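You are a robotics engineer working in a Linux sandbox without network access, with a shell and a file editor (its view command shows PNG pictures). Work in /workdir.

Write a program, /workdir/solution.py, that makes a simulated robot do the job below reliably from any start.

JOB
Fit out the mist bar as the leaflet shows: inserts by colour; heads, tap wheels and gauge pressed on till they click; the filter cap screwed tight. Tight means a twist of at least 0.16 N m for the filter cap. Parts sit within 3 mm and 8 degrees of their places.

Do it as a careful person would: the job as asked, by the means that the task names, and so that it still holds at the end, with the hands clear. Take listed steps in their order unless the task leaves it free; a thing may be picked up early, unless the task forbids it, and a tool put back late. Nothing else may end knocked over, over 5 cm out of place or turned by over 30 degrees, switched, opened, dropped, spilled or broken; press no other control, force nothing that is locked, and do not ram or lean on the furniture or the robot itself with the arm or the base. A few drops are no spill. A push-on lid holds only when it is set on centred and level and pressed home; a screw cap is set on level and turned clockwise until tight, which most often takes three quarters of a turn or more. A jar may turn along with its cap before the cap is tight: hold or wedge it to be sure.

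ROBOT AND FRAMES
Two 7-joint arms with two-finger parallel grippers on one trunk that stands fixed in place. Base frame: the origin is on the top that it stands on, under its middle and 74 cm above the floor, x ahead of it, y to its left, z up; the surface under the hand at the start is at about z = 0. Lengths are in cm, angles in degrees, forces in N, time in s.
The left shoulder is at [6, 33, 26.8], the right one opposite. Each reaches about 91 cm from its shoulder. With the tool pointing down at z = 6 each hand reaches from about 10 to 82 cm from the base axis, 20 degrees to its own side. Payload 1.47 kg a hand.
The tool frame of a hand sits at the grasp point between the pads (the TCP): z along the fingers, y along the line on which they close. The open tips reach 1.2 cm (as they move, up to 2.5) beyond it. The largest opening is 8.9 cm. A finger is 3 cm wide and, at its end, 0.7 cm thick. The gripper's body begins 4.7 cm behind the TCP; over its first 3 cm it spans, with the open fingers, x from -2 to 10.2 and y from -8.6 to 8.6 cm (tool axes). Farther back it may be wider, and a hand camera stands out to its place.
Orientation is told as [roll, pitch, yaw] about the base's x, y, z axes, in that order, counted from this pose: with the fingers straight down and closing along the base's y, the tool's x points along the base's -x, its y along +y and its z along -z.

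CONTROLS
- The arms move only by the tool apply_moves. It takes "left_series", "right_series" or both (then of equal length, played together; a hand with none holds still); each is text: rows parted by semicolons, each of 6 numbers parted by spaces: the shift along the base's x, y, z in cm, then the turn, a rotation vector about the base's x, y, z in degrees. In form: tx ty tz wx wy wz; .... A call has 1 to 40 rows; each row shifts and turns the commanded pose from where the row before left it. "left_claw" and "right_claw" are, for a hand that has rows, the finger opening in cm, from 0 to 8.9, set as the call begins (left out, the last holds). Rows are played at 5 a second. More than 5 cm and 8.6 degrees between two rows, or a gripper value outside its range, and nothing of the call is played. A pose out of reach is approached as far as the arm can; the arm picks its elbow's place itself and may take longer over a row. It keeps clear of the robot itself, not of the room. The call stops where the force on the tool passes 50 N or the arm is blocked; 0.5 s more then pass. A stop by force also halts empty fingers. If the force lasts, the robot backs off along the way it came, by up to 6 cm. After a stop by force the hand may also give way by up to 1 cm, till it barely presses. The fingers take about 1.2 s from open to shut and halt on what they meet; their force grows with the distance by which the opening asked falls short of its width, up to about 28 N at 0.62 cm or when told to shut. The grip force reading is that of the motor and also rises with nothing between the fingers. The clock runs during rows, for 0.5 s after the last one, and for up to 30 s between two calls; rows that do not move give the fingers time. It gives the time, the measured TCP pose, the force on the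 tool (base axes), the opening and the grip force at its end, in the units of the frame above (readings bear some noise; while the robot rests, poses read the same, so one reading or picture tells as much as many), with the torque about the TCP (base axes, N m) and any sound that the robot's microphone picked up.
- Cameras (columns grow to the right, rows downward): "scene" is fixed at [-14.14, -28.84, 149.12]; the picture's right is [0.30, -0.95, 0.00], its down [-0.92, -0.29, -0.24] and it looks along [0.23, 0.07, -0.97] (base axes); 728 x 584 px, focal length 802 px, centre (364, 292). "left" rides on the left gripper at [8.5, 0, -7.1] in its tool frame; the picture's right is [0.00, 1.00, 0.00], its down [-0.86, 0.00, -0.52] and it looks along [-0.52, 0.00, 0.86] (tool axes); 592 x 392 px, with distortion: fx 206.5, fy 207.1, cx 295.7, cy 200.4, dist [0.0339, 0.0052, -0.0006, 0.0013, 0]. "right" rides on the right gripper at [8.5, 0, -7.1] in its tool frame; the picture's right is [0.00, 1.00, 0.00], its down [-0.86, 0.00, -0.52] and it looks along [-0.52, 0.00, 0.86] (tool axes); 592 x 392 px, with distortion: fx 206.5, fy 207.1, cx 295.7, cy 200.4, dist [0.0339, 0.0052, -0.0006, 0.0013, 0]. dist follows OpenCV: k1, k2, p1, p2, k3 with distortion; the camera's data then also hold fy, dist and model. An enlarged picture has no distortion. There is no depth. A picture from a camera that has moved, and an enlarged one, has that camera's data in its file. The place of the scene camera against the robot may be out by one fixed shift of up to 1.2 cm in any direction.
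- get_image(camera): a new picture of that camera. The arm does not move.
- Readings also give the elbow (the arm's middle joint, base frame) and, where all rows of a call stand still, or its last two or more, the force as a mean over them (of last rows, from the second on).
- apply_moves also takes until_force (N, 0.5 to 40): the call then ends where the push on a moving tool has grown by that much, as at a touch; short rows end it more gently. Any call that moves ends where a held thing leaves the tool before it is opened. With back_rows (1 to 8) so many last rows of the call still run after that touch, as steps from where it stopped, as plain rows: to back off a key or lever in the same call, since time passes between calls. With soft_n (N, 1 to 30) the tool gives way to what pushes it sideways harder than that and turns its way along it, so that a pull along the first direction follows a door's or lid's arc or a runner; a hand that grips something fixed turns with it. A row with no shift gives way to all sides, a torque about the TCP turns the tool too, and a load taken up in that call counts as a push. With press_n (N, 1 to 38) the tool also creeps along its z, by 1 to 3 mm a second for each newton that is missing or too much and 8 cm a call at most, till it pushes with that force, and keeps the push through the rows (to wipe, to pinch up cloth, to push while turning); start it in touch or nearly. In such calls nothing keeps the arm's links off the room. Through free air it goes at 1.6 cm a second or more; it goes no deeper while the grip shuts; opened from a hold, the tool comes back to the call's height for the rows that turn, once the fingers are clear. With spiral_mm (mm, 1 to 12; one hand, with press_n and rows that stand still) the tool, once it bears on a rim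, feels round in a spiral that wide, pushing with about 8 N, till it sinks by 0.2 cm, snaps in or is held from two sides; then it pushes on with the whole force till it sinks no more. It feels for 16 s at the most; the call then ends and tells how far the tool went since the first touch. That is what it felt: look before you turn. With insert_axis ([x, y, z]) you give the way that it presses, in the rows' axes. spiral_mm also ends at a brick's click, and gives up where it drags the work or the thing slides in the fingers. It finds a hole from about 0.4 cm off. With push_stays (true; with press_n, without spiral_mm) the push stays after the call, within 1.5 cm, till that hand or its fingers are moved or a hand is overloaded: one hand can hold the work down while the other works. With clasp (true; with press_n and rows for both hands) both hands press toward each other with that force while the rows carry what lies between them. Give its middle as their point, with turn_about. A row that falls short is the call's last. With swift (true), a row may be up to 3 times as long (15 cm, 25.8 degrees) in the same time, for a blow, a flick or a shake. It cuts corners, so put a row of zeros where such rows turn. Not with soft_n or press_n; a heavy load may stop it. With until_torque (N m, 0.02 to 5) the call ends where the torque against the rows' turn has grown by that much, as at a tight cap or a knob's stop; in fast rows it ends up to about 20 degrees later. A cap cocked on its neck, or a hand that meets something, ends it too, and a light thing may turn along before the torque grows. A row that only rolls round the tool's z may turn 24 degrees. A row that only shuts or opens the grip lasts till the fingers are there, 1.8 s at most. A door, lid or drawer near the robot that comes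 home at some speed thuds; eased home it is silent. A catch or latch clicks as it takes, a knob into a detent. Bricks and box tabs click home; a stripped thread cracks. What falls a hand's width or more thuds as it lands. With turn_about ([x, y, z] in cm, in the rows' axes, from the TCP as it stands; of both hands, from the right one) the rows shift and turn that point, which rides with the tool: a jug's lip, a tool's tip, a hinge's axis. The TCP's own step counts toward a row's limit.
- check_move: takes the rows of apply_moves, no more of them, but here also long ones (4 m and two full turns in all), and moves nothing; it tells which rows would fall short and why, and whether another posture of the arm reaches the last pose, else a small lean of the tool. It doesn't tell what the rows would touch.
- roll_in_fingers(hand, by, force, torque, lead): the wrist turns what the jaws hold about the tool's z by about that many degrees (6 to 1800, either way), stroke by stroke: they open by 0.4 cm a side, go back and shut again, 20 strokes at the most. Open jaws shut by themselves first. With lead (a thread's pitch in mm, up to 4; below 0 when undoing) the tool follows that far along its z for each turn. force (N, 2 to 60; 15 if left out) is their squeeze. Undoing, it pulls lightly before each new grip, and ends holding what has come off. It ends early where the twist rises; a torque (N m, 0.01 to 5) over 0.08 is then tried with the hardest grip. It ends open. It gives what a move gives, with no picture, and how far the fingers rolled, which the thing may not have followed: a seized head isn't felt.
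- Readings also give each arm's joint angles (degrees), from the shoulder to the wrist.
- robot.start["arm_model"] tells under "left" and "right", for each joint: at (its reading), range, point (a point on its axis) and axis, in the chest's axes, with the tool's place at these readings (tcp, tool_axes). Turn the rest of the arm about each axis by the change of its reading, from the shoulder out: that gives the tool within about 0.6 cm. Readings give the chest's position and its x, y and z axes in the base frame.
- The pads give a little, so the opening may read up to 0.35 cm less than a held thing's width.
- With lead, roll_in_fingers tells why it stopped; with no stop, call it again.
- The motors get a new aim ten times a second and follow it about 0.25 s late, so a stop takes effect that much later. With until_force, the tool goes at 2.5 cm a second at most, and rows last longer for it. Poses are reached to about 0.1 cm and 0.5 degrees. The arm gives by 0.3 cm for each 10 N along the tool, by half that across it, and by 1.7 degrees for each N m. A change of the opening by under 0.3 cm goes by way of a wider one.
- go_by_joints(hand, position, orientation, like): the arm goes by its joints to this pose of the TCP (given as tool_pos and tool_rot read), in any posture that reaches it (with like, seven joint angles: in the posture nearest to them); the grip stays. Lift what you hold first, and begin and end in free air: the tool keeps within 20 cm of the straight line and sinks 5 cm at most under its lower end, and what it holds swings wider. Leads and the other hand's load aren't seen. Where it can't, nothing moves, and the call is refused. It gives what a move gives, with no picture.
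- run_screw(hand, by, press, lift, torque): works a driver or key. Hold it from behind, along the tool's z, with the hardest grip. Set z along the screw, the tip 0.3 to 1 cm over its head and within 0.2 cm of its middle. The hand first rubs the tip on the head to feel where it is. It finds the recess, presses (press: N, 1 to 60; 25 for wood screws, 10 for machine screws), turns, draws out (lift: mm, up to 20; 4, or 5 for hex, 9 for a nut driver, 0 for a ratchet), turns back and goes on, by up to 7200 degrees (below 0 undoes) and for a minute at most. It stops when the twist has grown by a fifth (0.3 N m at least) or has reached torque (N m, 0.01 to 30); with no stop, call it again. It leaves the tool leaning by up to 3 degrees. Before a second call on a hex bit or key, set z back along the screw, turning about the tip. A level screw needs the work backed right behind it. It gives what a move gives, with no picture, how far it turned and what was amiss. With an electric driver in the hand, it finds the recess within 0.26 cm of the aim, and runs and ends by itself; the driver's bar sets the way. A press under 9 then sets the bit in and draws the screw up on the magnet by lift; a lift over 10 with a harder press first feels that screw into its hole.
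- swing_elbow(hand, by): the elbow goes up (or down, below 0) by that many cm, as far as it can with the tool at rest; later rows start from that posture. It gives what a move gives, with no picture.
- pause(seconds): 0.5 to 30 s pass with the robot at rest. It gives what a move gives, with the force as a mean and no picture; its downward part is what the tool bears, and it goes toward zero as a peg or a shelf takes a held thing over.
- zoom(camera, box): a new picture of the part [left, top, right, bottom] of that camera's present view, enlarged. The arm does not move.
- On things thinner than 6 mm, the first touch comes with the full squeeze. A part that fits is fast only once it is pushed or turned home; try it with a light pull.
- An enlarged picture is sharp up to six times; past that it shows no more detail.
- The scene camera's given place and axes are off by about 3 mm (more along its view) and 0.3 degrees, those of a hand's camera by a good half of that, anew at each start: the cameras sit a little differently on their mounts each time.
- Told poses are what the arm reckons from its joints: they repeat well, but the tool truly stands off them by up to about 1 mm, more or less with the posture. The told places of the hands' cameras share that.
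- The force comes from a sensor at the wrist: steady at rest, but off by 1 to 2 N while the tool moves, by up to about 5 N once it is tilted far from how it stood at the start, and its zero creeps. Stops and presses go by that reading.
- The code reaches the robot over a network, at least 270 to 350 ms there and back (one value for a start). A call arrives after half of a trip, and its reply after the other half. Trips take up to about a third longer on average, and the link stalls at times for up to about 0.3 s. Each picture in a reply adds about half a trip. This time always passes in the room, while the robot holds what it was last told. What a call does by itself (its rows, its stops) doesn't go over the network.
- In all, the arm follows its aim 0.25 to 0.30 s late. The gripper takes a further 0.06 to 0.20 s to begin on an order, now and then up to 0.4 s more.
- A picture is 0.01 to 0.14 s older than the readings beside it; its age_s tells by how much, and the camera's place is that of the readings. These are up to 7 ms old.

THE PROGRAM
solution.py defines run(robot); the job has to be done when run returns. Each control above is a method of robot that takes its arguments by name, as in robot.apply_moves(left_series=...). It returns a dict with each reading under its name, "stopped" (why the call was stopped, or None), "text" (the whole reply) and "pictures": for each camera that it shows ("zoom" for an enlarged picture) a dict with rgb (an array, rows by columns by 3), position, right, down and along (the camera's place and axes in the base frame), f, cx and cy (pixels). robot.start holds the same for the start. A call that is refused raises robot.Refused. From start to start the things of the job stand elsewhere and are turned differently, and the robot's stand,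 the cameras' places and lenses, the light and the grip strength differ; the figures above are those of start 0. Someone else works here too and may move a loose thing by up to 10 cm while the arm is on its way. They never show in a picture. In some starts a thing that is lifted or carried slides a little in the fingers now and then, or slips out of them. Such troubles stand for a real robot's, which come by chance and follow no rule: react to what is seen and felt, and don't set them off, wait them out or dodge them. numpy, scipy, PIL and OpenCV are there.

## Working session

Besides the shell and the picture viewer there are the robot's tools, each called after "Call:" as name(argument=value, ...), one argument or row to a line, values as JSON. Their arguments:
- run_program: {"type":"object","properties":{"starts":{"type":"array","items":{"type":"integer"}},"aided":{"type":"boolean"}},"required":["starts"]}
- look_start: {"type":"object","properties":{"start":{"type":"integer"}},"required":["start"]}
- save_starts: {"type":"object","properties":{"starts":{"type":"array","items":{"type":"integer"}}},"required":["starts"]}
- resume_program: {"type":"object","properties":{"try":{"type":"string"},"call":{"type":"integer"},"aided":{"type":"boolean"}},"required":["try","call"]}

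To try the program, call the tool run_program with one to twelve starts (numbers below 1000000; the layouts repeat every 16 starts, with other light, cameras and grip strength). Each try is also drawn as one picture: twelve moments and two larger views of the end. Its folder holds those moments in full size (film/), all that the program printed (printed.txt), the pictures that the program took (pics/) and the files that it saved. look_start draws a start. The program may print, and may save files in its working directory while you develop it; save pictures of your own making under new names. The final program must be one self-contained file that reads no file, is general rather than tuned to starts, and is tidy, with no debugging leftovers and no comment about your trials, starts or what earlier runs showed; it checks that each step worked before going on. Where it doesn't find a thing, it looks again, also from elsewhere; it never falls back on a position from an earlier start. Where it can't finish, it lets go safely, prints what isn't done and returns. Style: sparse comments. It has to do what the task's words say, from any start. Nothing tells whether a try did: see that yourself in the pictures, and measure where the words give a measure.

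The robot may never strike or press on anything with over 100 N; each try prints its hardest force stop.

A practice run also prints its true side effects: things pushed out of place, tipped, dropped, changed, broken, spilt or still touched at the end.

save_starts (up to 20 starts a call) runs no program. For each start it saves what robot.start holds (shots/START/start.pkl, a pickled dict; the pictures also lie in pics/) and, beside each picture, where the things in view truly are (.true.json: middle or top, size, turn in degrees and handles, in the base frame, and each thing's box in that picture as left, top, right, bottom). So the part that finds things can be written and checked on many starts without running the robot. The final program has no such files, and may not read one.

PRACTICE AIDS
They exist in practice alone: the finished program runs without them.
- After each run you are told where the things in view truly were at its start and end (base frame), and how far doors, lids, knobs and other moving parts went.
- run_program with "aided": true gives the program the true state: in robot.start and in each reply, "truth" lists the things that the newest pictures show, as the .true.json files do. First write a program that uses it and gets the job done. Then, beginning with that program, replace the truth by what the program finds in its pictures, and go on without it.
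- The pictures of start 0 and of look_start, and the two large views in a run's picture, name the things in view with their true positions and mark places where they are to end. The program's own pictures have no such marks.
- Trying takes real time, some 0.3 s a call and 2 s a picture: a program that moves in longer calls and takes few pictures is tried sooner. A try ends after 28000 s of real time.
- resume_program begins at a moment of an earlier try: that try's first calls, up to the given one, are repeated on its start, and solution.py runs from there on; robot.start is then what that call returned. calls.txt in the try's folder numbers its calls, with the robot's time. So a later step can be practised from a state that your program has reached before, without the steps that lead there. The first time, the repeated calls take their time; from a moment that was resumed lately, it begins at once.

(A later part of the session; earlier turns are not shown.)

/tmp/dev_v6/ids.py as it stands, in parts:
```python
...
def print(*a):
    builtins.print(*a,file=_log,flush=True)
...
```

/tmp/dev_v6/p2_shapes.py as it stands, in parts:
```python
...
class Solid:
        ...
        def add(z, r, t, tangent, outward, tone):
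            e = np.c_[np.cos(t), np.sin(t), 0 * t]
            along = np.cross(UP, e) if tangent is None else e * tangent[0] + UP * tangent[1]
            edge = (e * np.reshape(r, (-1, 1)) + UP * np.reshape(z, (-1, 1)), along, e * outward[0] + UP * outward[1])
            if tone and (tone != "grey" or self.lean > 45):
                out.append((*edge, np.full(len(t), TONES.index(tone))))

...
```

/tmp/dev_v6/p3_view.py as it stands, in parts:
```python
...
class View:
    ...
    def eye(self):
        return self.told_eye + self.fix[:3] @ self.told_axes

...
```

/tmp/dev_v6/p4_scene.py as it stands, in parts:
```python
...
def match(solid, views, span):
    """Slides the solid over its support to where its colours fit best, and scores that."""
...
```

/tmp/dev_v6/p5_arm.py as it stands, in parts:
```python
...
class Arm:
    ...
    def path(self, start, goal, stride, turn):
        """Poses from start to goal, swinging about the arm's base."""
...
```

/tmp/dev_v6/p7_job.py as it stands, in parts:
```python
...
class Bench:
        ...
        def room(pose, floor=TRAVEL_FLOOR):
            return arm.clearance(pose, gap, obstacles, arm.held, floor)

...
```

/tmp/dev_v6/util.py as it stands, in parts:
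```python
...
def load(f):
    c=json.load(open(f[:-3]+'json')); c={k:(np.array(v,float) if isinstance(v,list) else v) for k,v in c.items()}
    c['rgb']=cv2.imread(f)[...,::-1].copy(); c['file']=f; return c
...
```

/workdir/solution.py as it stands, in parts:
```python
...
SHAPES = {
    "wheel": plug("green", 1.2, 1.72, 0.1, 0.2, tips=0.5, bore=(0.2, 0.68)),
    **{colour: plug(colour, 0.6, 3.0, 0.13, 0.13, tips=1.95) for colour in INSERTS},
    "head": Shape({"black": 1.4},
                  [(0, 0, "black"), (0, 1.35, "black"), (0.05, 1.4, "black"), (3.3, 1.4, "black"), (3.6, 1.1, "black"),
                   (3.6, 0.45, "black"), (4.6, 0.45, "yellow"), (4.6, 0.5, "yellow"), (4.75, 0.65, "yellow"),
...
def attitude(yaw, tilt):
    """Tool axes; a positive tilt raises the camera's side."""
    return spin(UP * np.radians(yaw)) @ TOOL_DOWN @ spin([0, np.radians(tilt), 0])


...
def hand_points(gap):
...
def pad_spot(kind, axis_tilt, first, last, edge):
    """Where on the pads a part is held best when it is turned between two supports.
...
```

```bash
mkdir -p /tmp/k; cd /workdir/dev; cat > fk.py <<'EOF'
import pickle,numpy as np,re,glob,sys
from scipy.spatial.transform import Rotation as Ro
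S=pickle.load(open('/workdir/shots/0/start.pkl','rb')); AM=S['arm_model']
def fk(name,q):
    m=AM[name]; R=np.eye(3); t=np.zeros(3); P=[];A=[]
    for a,p,q0,qq in zip(m['axis'],m['point'],m['at'],q):
        a=np.array(a);p=np.array(p)
        P.append(R@p+t+[0,0,26.8]);A.append(R@a)
        r=Ro.from_rotvec(a*np.radians(qq-q0)).as_matrix()
        t=R@(p-r@p)+t; R=R@r
    return np.array(P),np.array(A),R@np.array(m['tcp'])+t+[0,0,26.8],R@np.array(m['tool_axes']).T
def entries(f):
    for l in open(f):
        m=re.match(r'\s+#(\d+) ([\d.]+) ([LR]) \[([^\]]*)\] F\[[^\]]*\] g\S+ j\[([^\]]*)\](.*)',l)
        if m: yield int(m[1]),{'L':'left','R':'right'}[m[3]],np.array(m[4].split(),float),np.array(m[5].split(','),float),m[6]
if __name__=='__main__':
    np.set_printoptions(precision=1,suppress=True)
    for n,name,pose,j,rest in entries(sys.argv[1]):
        if int(sys.argv[2])<=n<=int(sys.argv[3]):
            P,A,_,_=fk(name,np.r_[j,0,0])
            print(n,name,pose,j,'elbow',P[3],'wrist',P[4],'ax5',A[4],'ax6',A[5],rest[:50])
EOF
python3 fk.py /workdir/runs/024_start92/log.txt 147 184
```

```text
147 left [ 47.   24.4   6.4 200.9 -15.1] [  7.  15.   2. 126.   8.] elbow [18.5 31.3 53.7] wrist [45.7 26.8 32. ] ax5 [-0.6  0.1  0.8] ax6 [ 0.   1.  -0.1]  {'left_claw': 4.173054467635303} 
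149 left [ 47.   24.4   3.  200.9 -15.1] [  6.  19.   2. 127.   9.] elbow [20.4 31.3 52.8] wrist [45.7 27.5 28.7] ax5 [-0.6  0.1  0.8] ax6 [ 0.   1.  -0.1]  {'until_force': 4} 
150 left [ 47.   24.4   3.  200.9 -15. ] [  6.  19.   2. 127.   9.] elbow [20.4 31.3 52.8] wrist [45.7 27.5 28.7] ax5 [-0.6  0.1  0.8] ax6 [ 0.   1.  -0.1]  {'left_claw': 0.0} 
152 left [ 44.4  37.2   8.3 153.9  76.2] [-30.  51.  -9. 153. -62.] elbow [28.1 46.7 41.2] wrist [20.3 46.3  7. ] ax5 [0.4 0.1 0.9] ax6 [ 0.4  0.9 -0.3]   ['the left forearm leant on something, up to 203
154 left [ 42.9  37.9   7.5 156.   75.1] [-50.  51.   3. 157. -66.] elbow [23.  52.8 41.2] wrist [17.8 45.   7.3] ax5 [0.3 0.4 0.9] ax6 [ 0.2  0.9 -0.4]   ['the left forearm leant on something, up to 76 
156 left [ 41.3  39.4   6.3 158.6  75. ] [-62.  55.   8. 158. -69.] elbow [19.3 56.5 39.4] wrist [16.  44.3  6.6] ax5 [0.2 0.5 0.8] ax6 [ 0.2  0.8 -0.5]   ['the left forearm leant on something, up to 288
158 left [ 40.3  41.4   5.2 130.8  75.4] [ -60.   56.    1.  128. -107.] elbow [19.7 56.5 38.8] wrist [22.8 60.9  4.1] ax5 [0.  0.1 1. ] ax6 [ 0.7  0.7 -0.1]   ['the left forearm leant on something, up to 135
160 left [ 40.3  41.2   5.2 130.8  75.5] [ -79.   60.   19.  127. -119.] elbow [13.  60.  37.2] wrist [23.7 60.6  3.7] ax5 [-0.2  0.2  1. ] ax6 [0.8 0.6 0.1]   ['the left wrist leant on something, up to 23 N'
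162 left [ 38.7  42.8   5.  133.9  75.6] [ -82.   59.   17.  128. -119.] elbow [11.4 60.2 37.6] wrist [21.  61.7  3.8] ax5 [-0.2  0.2  1. ] ax6 [0.7 0.7 0. ]   ['the left wrist leant on something, up to 39 N'
164 left [ 37.2  44.2   4.8 137.   75.2] [ -85.   59.   16.  130. -119.] elbow [ 9.9 60.5 37.6] wrist [18.6 61.4  3.6] ax5 [-0.2  0.2  1. ] ax6 [ 0.7  0.7 -0. ]   ['the left wrist leant on something, up to 45 N'
166 left [ 37.   44.1   4.8 137.   75.2] [ -87.   59.   17.  130. -120.] elbow [ 9.  60.6 37.6] wrist [18.2 61.7  3.7] ax5 [-0.2  0.2  1. ] ax6 [0.7 0.7 0. ]   ['the left wrist leant on something, up to 36 N'
168 left [ 35.5  45.6   5.1 140.1  75.9] [ -90.   59.   16.  131. -121.] elbow [ 7.4 60.7 37.6] wrist [16.  61.8  3.5] ax5 [-0.2  0.2  1. ] ax6 [ 0.7  0.8 -0. ]   ['the left wrist leant on something, up to 73 N'
170 left [ 34.   47.1   5.1 143.7  75.7] [ -94.   58.   14.  132. -121.] elbow [ 5.3 60.6 38. ] wrist [12.7 62.3  3.7] ax5 [-0.2  0.2  1. ] ax6 [ 0.6  0.8 -0. ]   ['the left forearm leant on something, up to 40 
172 left [ 44.4  37.7   6.4 155.3  75.5] [-88.  63.  30. 156. -70.] elbow [ 9.6 61.1 36.1] wrist [19.5 43.9  7.1] ax5 [-0.2  0.7  0.7] ax6 [ 0.2  0.8 -0.6]   ['the left forearm leant on something, up to 228
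174 left [ 29.4  47.1   5.1 147.7  74.8] [-100.   56.   10.  138. -124.] elbow [ 2.2 59.9 38.9] wrist [ 7.3 59.8  4.2] ax5 [-0.2  0.2  1. ] ax6 [ 0.5  0.8 -0.1]   ['the left forearm leant on something, up to 175
176 left [ 42.7  46.6   7.6 168.8  75.4] [-98.  59.  30. 157. -68.] elbow [ 4.8 60.6 38. ] wrist [17.1 46.9  8.1] ax5 [-0.3  0.6  0.8] ax6 [-0.   0.8 -0.6]   ['the left forearm leant on something, up to 242
178 left [ 17.2  54.9   4.3 179.4  75.1] [-125.   56.    0.  140. -121.] elbow [-9.6 55.3 38.8] wrist [-8.5 53.7  3.8] ax5 [-0.2  0.2  1. ] ax6 [-0.1  1.  -0.2]   ['the left forearm leant on something, up to 5 N
180 left [ 16.9  55.3   3.7 179.6  74.4] [-125.   57.    0.  139. -121.] elbow [-9.7 55.5 38.4] wrist [-8.6 53.8  3.3] ax5 [-0.2  0.2  1. ] ax6 [-0.1  1.  -0.2]  {'until_force': 2.5} ['the left forearm leant on 
181 left [ 16.9  55.3   3.7 179.7  74.4] [-125.   57.    0.  139. -121.] elbow [-9.7 55.5 38.4] wrist [-8.6 53.8  3.3] ax5 [-0.2  0.2  1. ] ax6 [-0.1  1.  -0.2]  {'left_claw': 3.75} ['hardest press of base, trun
183 left [ 29.9  54.   32.  135.1   0. ] [-138.  -24.   74.  105. -157.] elbow [17.2 29.7 54.2] wrist [32.8 61.  56.8] ax5 [-0.4 -0.9  0.1] ax6 [ 0.9 -0.4 -0. ]   ['the left forearm leant on something, up to 8 N
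184 left [ 29.9  54.1  31.9 135.3  -0.2] [-41. -31.   0. 130.   0.] elbow [-2.  26.  54.6] wrist [24.5 49.  56.9] ax5 [-0.7 -0.6  0.2] ax6 [-0.7  0.8  0. ]  {'hand': 'left', 'position': [29.9, 53.98, 31.96]
```

```bash
cd /workdir/dev; cat > t_fk.py <<'EOF'
from fk import *
np.set_printoptions(precision=1,suppress=True,linewidth=200)
rows=[]
for f in sorted(glob.glob('/workdir/runs/0[12]*/log.txt')):
    for n,name,pose,j,rest in entries(f):
        P,A,_,_=fk(name,np.r_[j,0,0])
        if P[4][2]<22 : rows.append((P[4][2],f[14:25],n,name,pose,j,P[3],P[4],A[5],'leant' in rest))
print(len(rows))
seen=set()
for r in sorted(rows,key=lambda r:r[0]):
    key=(r[1],r[2]//8)
    if key in seen: continue
    seen.add(key)
    print(*r[1:])
    if len(seen)>60: break
EOF
python3 t_fk.py; grep -l "leant" /workdir/runs/*/log.txt
```

```text
124
024_start92 180 left [ 16.9  55.3   3.7 179.6  74.4] [-125.   57.    0.  139. -121.] [-9.7 55.5 38.4] [-8.6 53.8  3.3] [-0.1  1.  -0.2] True
024_start92 168 left [ 35.5  45.6   5.1 140.1  75.9] [ -90.   59.   16.  131. -121.] [ 7.4 60.7 37.6] [16.  61.8  3.5] [ 0.7  0.8 -0. ] True
024_start92 164 left [ 37.2  44.2   4.8 137.   75.2] [ -85.   59.   16.  130. -119.] [ 9.9 60.5 37.6] [18.6 61.4  3.6] [ 0.7  0.7 -0. ] True
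024_start92 158 left [ 40.3  41.4   5.2 130.8  75.4] [ -60.   56.    1.  128. -107.] [19.7 56.5 38.8] [22.8 60.9  4.1] [ 0.7  0.7 -0.1] True
013_start4/ 96 left [ 24.6  55.5   3.2 167.1  74.8] [ -12.  -89. -127.  155.  -40.] [-23.6  31.   24.2] [-0.2 53.5 10.7] [-0.3 -0.1 -1. ] False
021_start52 128 left [ 24.8  55.5   3.2 167.   74.9] [ -10.  -87. -127.  155.  -36.] [-23.7  32.   25.2] [-0.  53.6 10.8] [-0.3 -0.1 -1. ] False
013_start0/ 287 right [ 27.3 -38.4   3.8 211.4  74.9] [ -23.  -86. -144.  169.  -63.] [-22.4 -24.3  24.6] [  3.1 -44.2  11. ] [0.3 0.  1. ] False
013_start0/ 288 right [ 27.3 -38.4   3.8 211.4  74.9] [ -22.  -86. -144.  169.  -63.] [-22.5 -24.8  24.6] [  3.3 -44.2  11. ] [0.3 0.  1. ] False
024_start84 128 left [ 24.9  55.3   3.3 167.   75. ] [ -10.  -87. -127.  156.  -37.] [-23.7  32.   25.2] [ 0.4 53.3 11.1] [-0.3 -0.1 -1. ] False
024_start84 378 right [ 43.9 -13.8   4.1 175.7  60. ] [ 98.  50. -36. 156.  49.] [ 5.6 -7.6 42.4] [ 19.3 -16.4  11.3] [-0.2  0.8 -0.5] False
013_start4/ 94 left [ 24.7  55.4   4.2 167.4  75.1] [ -13.  -88. -126.  156.  -39.] [-23.6  30.5  24.7] [-0.4 53.3 11.4] [-0.3 -0.1 -1. ] False
021_start52 126 left [ 24.8  55.4   4.3 166.9  75.2] [ -11.  -86. -126.  156.  -36.] [-23.7  31.5  25.8] [-0.2 53.4 11.5] [-0.3 -0.1 -1. ] False
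024_start84 126 left [ 24.8  55.4   4.4 166.9  75. ] [ -11.  -87. -126.  157.  -36.] [-23.7  31.5  25.3] [ 0.5 53.2 11.7] [-0.3 -0.1 -1. ] False
021_start52 368 right [ 44.  -13.9   4.  175.4  59.5] [-77. -53. 139. 157.  45.] [ 3.6 -7.1 41.3] [ 19.7 -17.2  11.7] [-0.3  0.8 -0.6] False
016_start11 321 right [ 44.  -26.8   4.2 157.7  60.2] [ 87.  50. -35. 163.  52.] [10.3 -8.  42.3] [ 19.6 -22.7  11.8] [-0.   0.8 -0.6] False
024_start80 395 right [ 44.6 -45.5   4.  130.6  60.1] [ 62.  53. -40. 160.  47.] [ 21.1 -11.8  41.2] [ 24.9 -30.6  11.8] [ 0.3  0.7 -0.6] False
021_start52 366 right [ 43.9 -13.8   5.2 175.4  60.1] [-75. -51. 138. 158.  46.] [ 2.9 -7.7 42.2] [ 19.2 -16.9  12.5] [-0.3  0.8 -0.6] False
016_start11 319 right [ 44.1 -26.7   5.1 158.2  60.1] [ 88.  48. -37. 163.  51.] [10.  -8.5 43.3] [ 20.  -22.2  12.5] [-0.   0.8 -0.6] False
016_start13 303 right [ 43.9 -23.8   4.2 161.5  58.8] [100.  53. -43. 164.  45.] [ 5.1 -7.1 41.4] [ 19.4 -21.9  13. ] [-0.2  0.7 -0.7] False
016_start13 304 right [ 43.9 -23.8   4.2 161.5  58.8] [100.  53. -43. 164.  45.] [ 5.1 -7.1 41.4] [ 19.4 -21.9  13. ] [-0.2  0.7 -0.7] False
022_start64 351 right [ 30.3 -39.9   3.9 209.6  64.8] [  -2.  -79. -138.  173.  -67.] [-23.6 -35.5  28.6] [  6.9 -44.5  13.6] [0.3 0.3 0.9] False
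022_start64 352 right [ 30.3 -39.9   3.9 209.6  64.8] [  -2.  -79. -138.  173.  -67.] [-23.6 -35.5  28.6] [  6.9 -44.5  13.6] [0.3 0.3 0.9] False
024_start80 352 right [ 30.3 -39.9   3.8 209.8  64.8] [   3.  -74. -137.  174.  -61.] [-23.  -38.1  31.2] [  7.1 -44.2  14.1] [0.3 0.3 0.9] False
019_start32 344 right [ 30.4 -38.5   3.9 212.4  64.8] [   7.  -72. -136.  175.  -58.] [-22.4 -40.2  32.3] [  7.7 -44.   14.6] [0.3 0.2 0.9] False
024_start95 385 left [37.2 36.6  3.  97.2 60. ] [  58.  -81. -112.  142.  -35.] [-5.4 60.4 29.4] [26.8 56.5 15.9] [-0.2  0.5 -0.9] False
013_start6/ 120 right [ 14.2 -12.6   3.2 183.9  74.8] [ 11. -42. 129. 162. -27.] [-16.4 -33.2  46.4] [ -7.5 -17.3  16.4] [-0.  -0.9 -0.4] False
019_start46 384 right [ 41.1 -37.3   3.8 204.7  60.2] [  63.  -70. -124.  173.  -12.] [ -3.1 -60.4  34.1] [ 18.8 -39.2  16.5] [0.5 0.1 0.9] False
022_start77 169 left [46.6 40.2  4.3 67.9 74.9] [-44.  56.  15.  88.  28.] [26.5 50.9 39. ] [51.1 62.4 16.8] [-0.8  0.4 -0.5] False
016_start13 132 left [46.8 40.1  4.  68.  74.8] [-27.  56.  -6.  86.  40.] [30.  45.8 38.9] [52.5 61.3 16.8] [-0.8  0.4 -0.3] False
024_start83 371 right [ 29.6 -28.7   4.1 125.8  74.9] [-43. -48. 123. 161. -22.] [ -8.3 -13.6  44.3] [ 13.5 -12.8  16.8] [-0.8 -0.4 -0.5] False
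022_start67 402 right [ 29.7 -28.8   4.1 126.   74.7] [-44. -47. 123. 162. -24.] [ -7.8 -13.6  44.7] [ 13.8 -13.5  17. ] [-0.8 -0.4 -0.5] False
016_start11 207 right [ 19.4 -18.9   3.2 174.3  74.7] [164.  29. -39. 168. -45.] [-10.2 -24.9  50.5] [ -2.4 -17.5  17. ] [-0.1 -1.  -0.1] False
024_start91 282 right [ 19.1 -19.    3.2 174.   74.8] [163.  28. -37. 167. -45.] [ -9.8 -24.9  50.7] [ -3.2 -17.3  17.1] [-0.1 -1.  -0.1] False
021_start61 168 left [46.7 40.2  4.1 67.6 74.8] [-24.  56. -10.  86.  41.] [30.5 44.9 38.9] [52.7 61.2 17.1] [-0.8  0.4 -0.3] False
019_start47 393 left [37.3 36.4  3.  97.1 60.1] [  63.  -71. -113.  143.  -23.] [-2.6 60.5 34.4] [27.6 55.6 17.1] [-0.3  0.4 -0.8] False
013_start3/ 370 right [ 29.8 -28.6   4.1 125.6  74.8] [-55. -38. 128. 160. -38.] [ -2.4 -13.8  47.9] [ 15.  -12.5  17.4] [-0.8 -0.5 -0.3] False
024_start91 553 right [ 22.9 -19.4   4.1 354.1  74.7] [-20.  42.  34. 126.   5.] [ 28.5 -38.1  45.7] [ 44.6 -24.7  17.5] [-0.   0.9  0.4] False
024_start80 350 right [ 30.4 -40.    7.8 210.2  65.1] [  -6.  -74. -126.  178.  -54.] [-23.3 -34.2  31.9] [  7.  -44.6  17.5] [0.3 0.3 0.9] False
013_start6/ 118 right [ 14.2 -12.6   4.4 183.9  74.9] [ 14. -40. 125. 163. -28.] [-15.6 -33.9  47.3] [ -7.4 -17.2  17.5] [-0.  -0.9 -0.4] False
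021_start61 165 left [46.7 40.1  4.3 67.5 75. ] [-24.  56. -10.  85.  42.] [30.5 44.9 38.9] [53.  61.3 17.6] [-0.8  0.4 -0.3] False
019_start46 382 right [ 41.1 -37.2   5.1 204.7  60.1] [  61.  -68. -120.  174.  -11.] [ -3.7 -59.8  35.3] [ 18.8 -39.5  17.7] [0.5 0.2 0.9] False
024_start93 165 left [46.6 40.3  4.3 68.  75.1] [-11.  60. -28.  84.  52.] [32.7 40.7 37.4] [53.7 60.7 17.7] [-0.9  0.4 -0.2] False
024_start93 168 left [46.5 40.2  4.1 68.  75. ] [-11.  60. -28.  84.  52.] [32.7 40.7 37.4] [53.7 60.7 17.7] [-0.9  0.4 -0.2] False
021_start55 124 left [ 20.1  45.7   2.9 173.5  69.7] [ -15.  -41. -124.  176.   15.] [-15.8  31.6  47. ] [-0.8 44.4 17.9] [-0.3 -0.9 -0.4] False
019_start32 342 right [ 30.4 -38.3   7.7 211.8  65. ] [  -4.  -71. -126.  180.  -53.] [-22.9 -35.2  33.4] [  7.5 -43.6  18. ] [0.3 0.3 0.9] False
024_start94 403 right [ 42.8 -34.6   4.1 209.2  59.9] [  68.  -74. -116.  171.    4.] [ -0.4 -61.5  32.7] [ 21.6 -38.2  18.2] [0.5 0.  0.8] False
024_start91 551 right [ 22.9 -19.4   5.2 354.7  75. ] [-20.  41.  35. 126.   6.] [ 28.1 -37.9  46.1] [ 44.7 -24.2  18.3] [-0.   0.9  0.4] False
022_start79 387 left [37.3 36.4  3.  97.  60.1] [  70.  -57. -116.  144.   -4.] [ 1.6 58.9 40.8] [28.4 54.7 18.5] [-0.5  0.4 -0.8] False
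016_start9/ 117 right [ 30.6 -34.    4.7 239.1  45.1] [  24.  -78. -111.  172.  -67.] [-18.5 -49.3  31. ] [ 14.7 -47.2  19.9] [-0.   0.8  0.6] False
016_start11 226 right [ 19.2 -18.5   2.6 160.3  65.2] [124.  15. -19. 164. -52.] [  0.5 -21.8  53.8] [  0.9 -12.5  19.9] [-0.4 -0.9 -0.1] False
021_start59 304 right [ 18.9 -18.9   2.6 173.9  64.9] [164.  17. -48. 172. -54.] [ -4.4 -26.   53.8] [ -0.3 -17.5  20. ] [-0.1 -1.  -0.1] False
024_start81 207 right [ 24.1  -1.4   2.7 283.3  64.7] [ 30.  17.   0. 156. 104.] [ 17.8 -26.2  53.3] [ 28.  -20.3  20.2] [1.  0.3 0.1] False
024_start95 383 left [37.2 36.5  7.6 97.1 60.5] [  56.  -80. -104.  144.  -31.] [-6.  59.9 30.6] [27.3 56.3 20.3] [-0.1  0.5 -0.9] False
024_start91 570 right [ 22.7 -19.4   2.7 354.1  59.9] [-22.  31.  38. 137.   5.] [ 24.5 -37.   49.8] [ 39.9 -23.9  21.1] [-0.1  0.9  0.3] False
019_start47 391 left [37.3 36.4  7.6 97.  60.2] [  58.  -69. -105.  145.  -19.] [-4.5 59.3 36. ] [27.2 55.9 21.3] [-0.3  0.5 -0.9] False
021_start49 209 right [ 24.2  -0.8   2.8 283.9  60.2] [ 18.  15.  16. 156. 104.] [ 17.4 -27.8  53.8] [ 27.2 -18.5  21.4] [0.9 0.3 0.1] False
016_start30 601 right [ 35.7 -36.7   4.1 236.2  60.5] [  56.  -41. -108.  162.   39.] [ -1.3 -52.8  47.8] [ 21.6 -49.4  21.4] [ 0.8 -0.2  0.5] False
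024_start91 616 right [ 44.2 -26.6   3.8 157.6  60.2] [ -55.   44.   74.  164. -135.] [ 22.4 -47.6  46.9] [ 25.4 -23.5  21.5] [-0.6 -0.7 -0.5] False
013_start1/ 153 right [ 24.2  -0.9   2.7 283.4  60.2] [ 36.  14.  -1. 156. 106.] [ 15.9 -25.9  54. ] [ 27.1 -18.2  21.6] [0.9 0.3 0.2] False
016_start17 180 right [ 24.1  -0.8   2.7 283.8  59.9] [ 22.  14.  13. 156. 105.] [ 16.7 -27.4  54. ] [ 27.1 -18.1  21.7] [0.9 0.3 0.2] False
021_start59 420 right [ 44.2 -26.9   3.9 157.6  60. ] [ -57.   43.   75.  164. -135.] [ 21.7 -47.8  47.3] [ 25.7 -24.   21.8] [-0.6 -0.7 -0.5] False
/workdir/runs/024_start92/log.txt
```

```bash
cd /workdir/dev; cat > t_tilts.py <<'EOF'
import re,glob,collections
C=collections.defaultdict(list)
for f in sorted(glob.glob('/workdir/runs/0[12]*/log.txt')):
    L=open(f).read().split('\n')
    for i,l in enumerate(L):
        m=re.match(r'pick\s+<(\w+) \[([^\]]*)\] l([\d.]+).*-> <(\w+) \[([^\]]*)\] gap\S+ fin(\S+) e(\S+) room(\S+)',l)
        if m and (float(m[3])>30 or m[6]!='0'):
            p=[float(x) for x in m[5].split()]
            nxt=next((k for k in range(i+1,len(L)) if L[k].startswith('pick')),len(L))
            bad=[x[3:40] for x in L[i:nxt] if x.startswith('!!')]
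            C[(m[1] if m[1] not in('red','blue','yellow') else 'insert',round(float(m[3])/90)*90,round(p[4]/5)*5,int(m[6]))].append((f[14:25].strip('/'),bad))
for k,v in sorted(C.items()):
    print(k,len(v),'troubles',sum(bool(b) for _,b in v),[a[2:].replace('_start','/')+('!' if b else '') for a,b in v][:14])
EOF
python3 t_tilts.py
```

```text
('cap', 0, -25, -25) 6 troubles 0 ['9/40', '9/44', '1/56', '2/72', '2/76', '4/92']
('cap', 0, -15, -15) 3 troubles 0 ['1/49', '1/52', '4/84']
('cap', 0, 20, 20) 1 troubles 0 ['4/81']
('gauge', 0, -25, -25) 4 troubles 0 ['9/38', '1/55', '1/57', '2/70']
('gauge', 90, 60, -30) 3 troubles 0 ['9/47', '2/79', '4/95']
('head', 0, -25, -25) 16 troubles 0 ['9/34', '9/40', '9/44', '9/46', '1/53', '1/55', '1/56', '1/62', '2/66', '2/72', '2/76', '2/78', '4/82', '4/85']
('head', 0, -15, -15) 27 troubles 0 ['9/38', '9/40', '9/44', '9/46', '9/47', '1/53', '1/56', '1/57', '1/57', '1/58', '1/58', '1/61', '1/62', '2/70']
('head', 90, -30, 60) 23 troubles 1 ['9/32', '9/35', '9/46', '9/46', '9/47', '1/52', '1/59', '1/61', '1/62', '1/62', '2/64', '2/77', '2/78', '2/78']
('head', 90, -15, -15) 3 troubles 0 ['9/32', '2/64', '4/80']
('head', 90, -15, 75) 2 troubles 0 ['2/67', '4/83']
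('head', 90, 0, 0) 4 troubles 0 ['9/35', '1/52', '4/83', '4/84']
('head', 90, 20, 20) 5 troubles 2 ['9/46', '1/62', '2/67!', '2/78', '4/94!']
('head', 90, 65, -25) 3 troubles 0 ['9/32', '2/64', '4/80']
('insert', 0, -25, -25) 26 troubles 0 ['9/32', '9/35', '9/40', '9/46', '9/46', '1/49', '1/53', '1/55', '1/56', '1/57', '1/57', '1/62', '1/62', '2/64']
('insert', 0, -15, -15) 33 troubles 0 ['9/32', '9/32', '9/34', '9/35', '9/35', '9/38', '9/38', '9/40', '9/47', '1/55', '1/55', '1/56', '1/57', '1/58']
('insert', 0, 20, 20) 6 troubles 0 ['9/40', '9/47', '1/52', '1/62', '4/90', '4/95']
('insert', 90, -30, 60) 1 troubles 0 ['2/76']
('insert', 90, 60, -30) 2 troubles 0 ['1/49', '4/91']
('insert', 90, 65, -25) 2 troubles 0 ['1/59', '4/81']
('screen', 0, -30, -30) 2 troubles 0 ['2/64', '4/80']
('screen', 0, -25, -25) 6 troubles 0 ['9/32', '9/34', '1/58', '2/66', '4/82', '4/90']
('screen', 0, -15, -15) 4 troubles 0 ['9/44', '2/74', '2/76', '4/92']
('wheel', 0, -30, -30) 2 troubles 0 ['2/78', '4/94']
('wheel', 0, -30, 0) 1 troubles 0 ['9/38']
('wheel', 0, -25, -25) 29 troubles 1 ['9/35', '9/40', '9/44', '9/46', '9/47', '1/49', '1/55', '1/56', '1/57', '1/59!', '1/59', '1/59', '1/61', '1/61']
('wheel', 0, -15, -15) 14 troubles 0 ['9/34', '9/34', '1/49', '1/53', '1/55', '1/61', '2/66', '2/66', '2/77', '4/81', '4/82', '4/82', '4/85', '4/93']
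('wheel', 0, 15, 45) 2 troubles 0 ['1/59', '4/91']
('wheel', 0, 70, 45) 1 troubles 0 ['1/55']
('wheel', 90, -15, 75) 6 troubles 1 ['1/52', '1/61', '2/77', '4/84', '4/92!', '4/93']
```

```bash
cd /tmp; cat > /tmp/k/t1.py <<'EOF'
exec(open('/workdir/solution.py').read())
for kind in ('wheel','red','head','gauge','screen','cap'):
    s=SHAPES[kind]
    for tilt,fin in ((-15,75),(-20,70),(-25,65),(-30,60),(-35,55),(55,-35),(60,-30),(65,-25),(75,-15)):
        c,l=pad_spot(kind,fin,(tilt,s.radius),(fin,s.height/2),0)
        z1=s.radius-(attitude(0,tilt)@c)[2]; z2=s.height/2-(attitude(0,fin)@c)[2]
        def low(t,z):
            p,m=hand_points(round(2*s.radius+1.6,1)); q=p@attitude(0,t).T; k=p[:,2]<-4.6
            return (z+q[k,2]-m[k]).min(), z+27.7*np.cos(np.radians(t))-10*np.sin(np.radians(abs(t)))-4
        print(kind,tilt,fin,c.round(2),round(l,2),'z',round(z1,2),round(z2,2),'body/keel',np.round(low(tilt,z1),1),np.round(low(fin,z2),1))
EOF
python3 /tmp/k/t1.py
```

```text
wheel -15 75 [-0.9  0.   2.1] 1.11 z 3.0 2.27 body/keel [ 5.8 23.2] [-0.1 -4.2]
wheel -20 70 [-0.9  0.   2.3] 0.84 z 3.05 2.49 body/keel [ 4.8 21.7] [ 0.9 -1.4]
wheel -25 65 [-3.2  0.   4.4] 0.0 z 3.84 5.62 body/keel [ 4.5 20.7] [4.8 4.3]
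wheel -30 60 [-2.3  0.   4.4] 0.0 z 3.86 5.05 body/keel [ 3.5 18.8] [5.  6.2]
wheel -35 55 [-1.7  0.   4.4] 0.0 z 3.83 4.78 body/keel [ 2.3 16.8] [5.1 8.5]
wheel 55 -35 [-1.1  0.   4.4] 0.0 z 4.62 3.83 body/keel [5.  8.3] [ 2.4 16.8]
wheel 60 -30 [-1.6  0.   4.4] 0.0 z 4.79 3.87 body/keel [4.7 6. ] [ 3.5 18.9]
wheel 65 -25 [-2.4  0.   4.4] 0.0 z 5.23 3.83 body/keel [4.4 3.9] [ 4.5 20.7]
wheel 75 -15 [-0.6  0.   2.4] 0.63 z 2.4 3.02 body/keel [ 0.  -4.1] [ 5.8 23.2]
red -15 75 [-0.2  0.   2.6] 0.52 z 3.06 2.37 body/keel [ 5.8 23.2] [-0.  -4.1]
red -20 70 [-0.1  0.   2.7] 0.44 z 3.1 2.52 body/keel [ 4.8 21.7] [ 0.9 -1.4]
red -25 65 [-1.8  0.   4.4] 0.0 z 3.83 4.99 body/keel [ 4.5 20.7] [4.1 3.6]
red -30 60 [0.2 0.  2.8] 0.45 z 3.12 2.73 body/keel [ 2.7 18.1] [2.6 3.9]
red -35 55 [-0.6  0.   4.4] 0.0 z 3.86 4.52 body/keel [ 2.4 16.8] [4.9 8.2]
red 55 -35 [-0.9  0.   2.6] 0.49 z 2.83 3.11 body/keel [3.2 6.5] [ 1.6 16.1]
red 60 -30 [-1.   0.   2.5] 0.53 z 2.72 3.17 body/keel [2.6 3.9] [ 2.8 18.2]
red 65 -25 [-0.9  0.   2.8] 0.57 z 2.6 3.66 body/keel [1.7 1.2] [ 4.3 20.5]
red 75 -15 [-1.1  0.   2.3] 1.0 z 2.26 3.44 body/keel [-0.1 -4.2] [ 6.2 23.6]
head -15 75 [0.4 0.  2.1] 1.56 z 3.53 2.86 body/keel [ 6.3 23.7] [ 0.5 -3.6]
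head -20 70 [0.5 0.  2. ] 1.62 z 3.45 2.91 body/keel [ 5.2 22.1] [ 1.3 -1. ]
head -25 65 [0.6 0.  1.9] 1.66 z 3.38 2.96 body/keel [ 4.  20.3] [2.1 1.6]
head -30 60 [0.7 0.  1.9] 1.49 z 3.4 3.04 body/keel [ 3.  18.4] [3.  4.2]
head -35 55 [0.8 0.  1.8] 1.52 z 3.33 3.08 body/keel [ 1.9 16.3] [3.4 6.8]
head 55 -35 [-1.   0.   1.5] 1.55 z 3.08 3.36 body/keel [3.4 6.8] [ 1.9 16.3]
head 60 -30 [-1.   0.   1.5] 1.53 z 3.02 3.5 body/keel [2.9 4.2] [ 3.1 18.5]
head 65 -25 [-1.1  0.   1.4] 1.53 z 2.99 3.5 body/keel [2.1 1.6] [ 4.2 20.4]
head 75 -15 [-1.2  0.   1.3] 1.51 z 2.9 3.65 body/keel [ 0.5 -3.6] [ 6.4 23.8]
gauge -15 75 [-1.1  0.   2.2] 1.09 z 3.64 2.98 body/keel [ 6.4 23.8] [ 0.6 -3.5]
gauge -20 70 [-1.   0.   2.2] 1.1 z 3.53 3.04 body/keel [ 5.2 22.1] [ 1.4 -0.9]
gauge -25 65 [-0.8  0.   2.2] 1.1 z 3.46 3.0 body/keel [ 4.1 20.3] [2.1 1.6]
gauge -30 60 [-0.7  0.   2.3] 1.06 z 3.44 3.11 body/keel [ 3.  18.4] [3.  4.3]
gauge -35 55 [-0.6  0.   2.3] 1.07 z 3.34 3.16 body/keel [ 1.9 16.3] [3.5 6.9]
gauge 55 -35 [0.1 0.  2.3] 1.08 z 3.04 3.29 body/keel [3.4 6.7] [ 1.8 16.2]
gauge 60 -30 [0.  0.  2.3] 1.09 z 2.95 3.34 body/keel [2.9 4.1] [ 2.9 18.3]
gauge 65 -25 [-0.2  0.   2.4] 1.04 z 3.0 3.44 body/keel [2.1 1.6] [ 4.1 20.3]
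gauge 75 -15 [-0.5  0.   2.4] 1.05 z 2.9 3.54 body/keel [ 0.5 -3.6] [ 6.3 23.7]
screen -15 75 [-0.3  0.   2.4] 1.51 z 3.44 3.01 body/keel [ 6.2 23.6] [ 0.6 -3.5]
screen -20 70 [-0.5  0.   2.5] 1.51 z 3.38 3.42 body/keel [ 5.1 22. ] [ 1.8 -0.5]
screen -25 65 [-0.4  0.   2.5] 1.55 z 3.3 3.52 body/keel [ 4.  20.2] [2.7 2.2]
screen -30 60 [0.3 0.  2.2] 1.49 z 3.26 2.94 body/keel [ 2.8 18.2] [2.8 4.1]
screen -35 55 [0.3 0.  2.2] 1.51 z 3.17 3.12 body/keel [ 1.7 16.1] [3.5 6.8]
screen 55 -35 [-0.3  0.   2.6] 1.5 z 2.94 4.06 body/keel [3.3 6.6] [ 2.6 17. ]
screen 60 -30 [-0.6  0.   2.3] 1.52 z 2.87 3.79 body/keel [2.8 4.1] [ 3.4 18.8]
screen 65 -25 [-0.9  0.   1.9] 1.53 z 2.82 3.44 body/keel [2.  1.5] [ 4.1 20.3]
screen 75 -15 [-1.1  0.   1.8] 1.49 z 2.73 3.55 body/keel [ 0.3 -3.8] [ 6.3 23.7]
cap -15 75 [-1.1  0.   1.4] 1.55 z 3.53 3.02 body/keel [ 6.3 23.7] [ 0.6 -3.5]
cap -20 70 [-1.1  0.   1.6] 1.56 z 3.59 3.18 body/keel [ 5.3 22.2] [ 1.5 -0.7]
cap -25 65 [-1.1  0.   1.8] 1.57 z 3.63 3.36 body/keel [ 4.3 20.5] [2.5 2. ]
cap -30 60 [-1.1  0.   2. ] 1.56 z 3.64 3.55 body/keel [ 3.2 18.6] [3.5 4.7]
cap -35 55 [-0.8  0.   2. ] 1.56 z 3.64 3.4 body/keel [ 2.2 16.6] [3.8 7.1]
cap 55 -35 [0.4 0.  2. ] 1.48 z 3.28 3.47 body/keel [3.6 7. ] [ 2.  16.4]
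cap 60 -30 [0.3 0.  2. ] 1.47 z 3.2 3.48 body/keel [3.1 4.4] [ 3.1 18.5]
cap 65 -25 [0.2 0.  2. ] 1.46 z 3.12 3.5 body/keel [2.3 1.8] [ 4.2 20.4]
cap 75 -15 [0.  0.  1.9] 1.55 z 2.95 3.44 body/keel [ 0.6 -3.5] [ 6.2 23.6]
```

```bash
cd /workdir/dev; cat > /tmp/k/t2.py <<'EOF'
import sys; sys.path.insert(0,'/workdir/dev')
from fk import *
np.set_printoptions(precision=2,suppress=True)
for name,side in (('left',1),('right',-1)):
    for j6 in (80,-30):
      for j7 in (-140,-60,30,120):
        P,A,t,R=fk(name,[10,20,5,140,-30,j6,j7])
        w=(P[4]-t)@R
        print(name,j6,j7,w,round(np.degrees(np.arctan2(w[1],w[0]))%360),(180+side*j7)%360,A[5]@R)
EOF
python3 /tmp/k/t2.py; cat ed.py
```

```text
left 80 -140 [  5.82   4.88 -24.68] 40 40 [-0.64  0.77  0.  ]
left 80 -60 [ -3.81   6.59 -24.68] 120 120 [-0.87 -0.5   0.  ]
left 80 30 [ -6.6   -3.81 -24.68] 210 210 [ 0.5  -0.87  0.  ]
left 80 120 [  3.79  -6.59 -24.68] 300 300 [0.87 0.5  0.  ]
left -30 -140 [  5.82   4.88 -24.68] 40 40 [-0.64  0.77  0.  ]
left -30 -60 [ -3.81   6.59 -24.68] 120 120 [-0.87 -0.5   0.  ]
left -30 30 [ -6.6   -3.81 -24.68] 210 210 [ 0.5  -0.87  0.  ]
left -30 120 [  3.79  -6.59 -24.68] 300 300 [0.87 0.5  0.  ]
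right 80 -140 [  5.83  -4.88 -24.68] 320 320 [0.64 0.77 0.  ]
right 80 -60 [ -3.79  -6.58 -24.68] 240 240 [ 0.87 -0.5   0.  ]
right 80 30 [ -6.58   3.8  -24.68] 150 150 [-0.5  -0.87  0.  ]
right 80 120 [  3.8    6.58 -24.68] 60 60 [-0.87  0.5   0.  ]
right -30 -140 [  5.83  -4.88 -24.68] 320 320 [0.64 0.77 0.  ]
right -30 -60 [ -3.79  -6.58 -24.68] 240 240 [ 0.87 -0.5   0.  ]
right -30 30 [ -6.58   3.8  -24.68] 150 150 [-0.5  -0.87  0.  ]
right -30 120 [  3.8    6.58 -24.68] 60 60 [-0.87  0.5   0.  ]
def sub(f,a,b,n=1):
    s=open(f).read(); assert s.count(a)>=1,(f,a); assert n!=1 or s.count(a)==1,(f,a,s.count(a)); open(f,'w').write(s.replace(a,b))
def cut(f,a,b,new):
    s=open(f).read(); i=s.index(a); j=s.index(b,i+1) if b else len(s); assert s.count(a)==1,(f,a); open(f,'w').write(s[:i]+new+s[j:])
```

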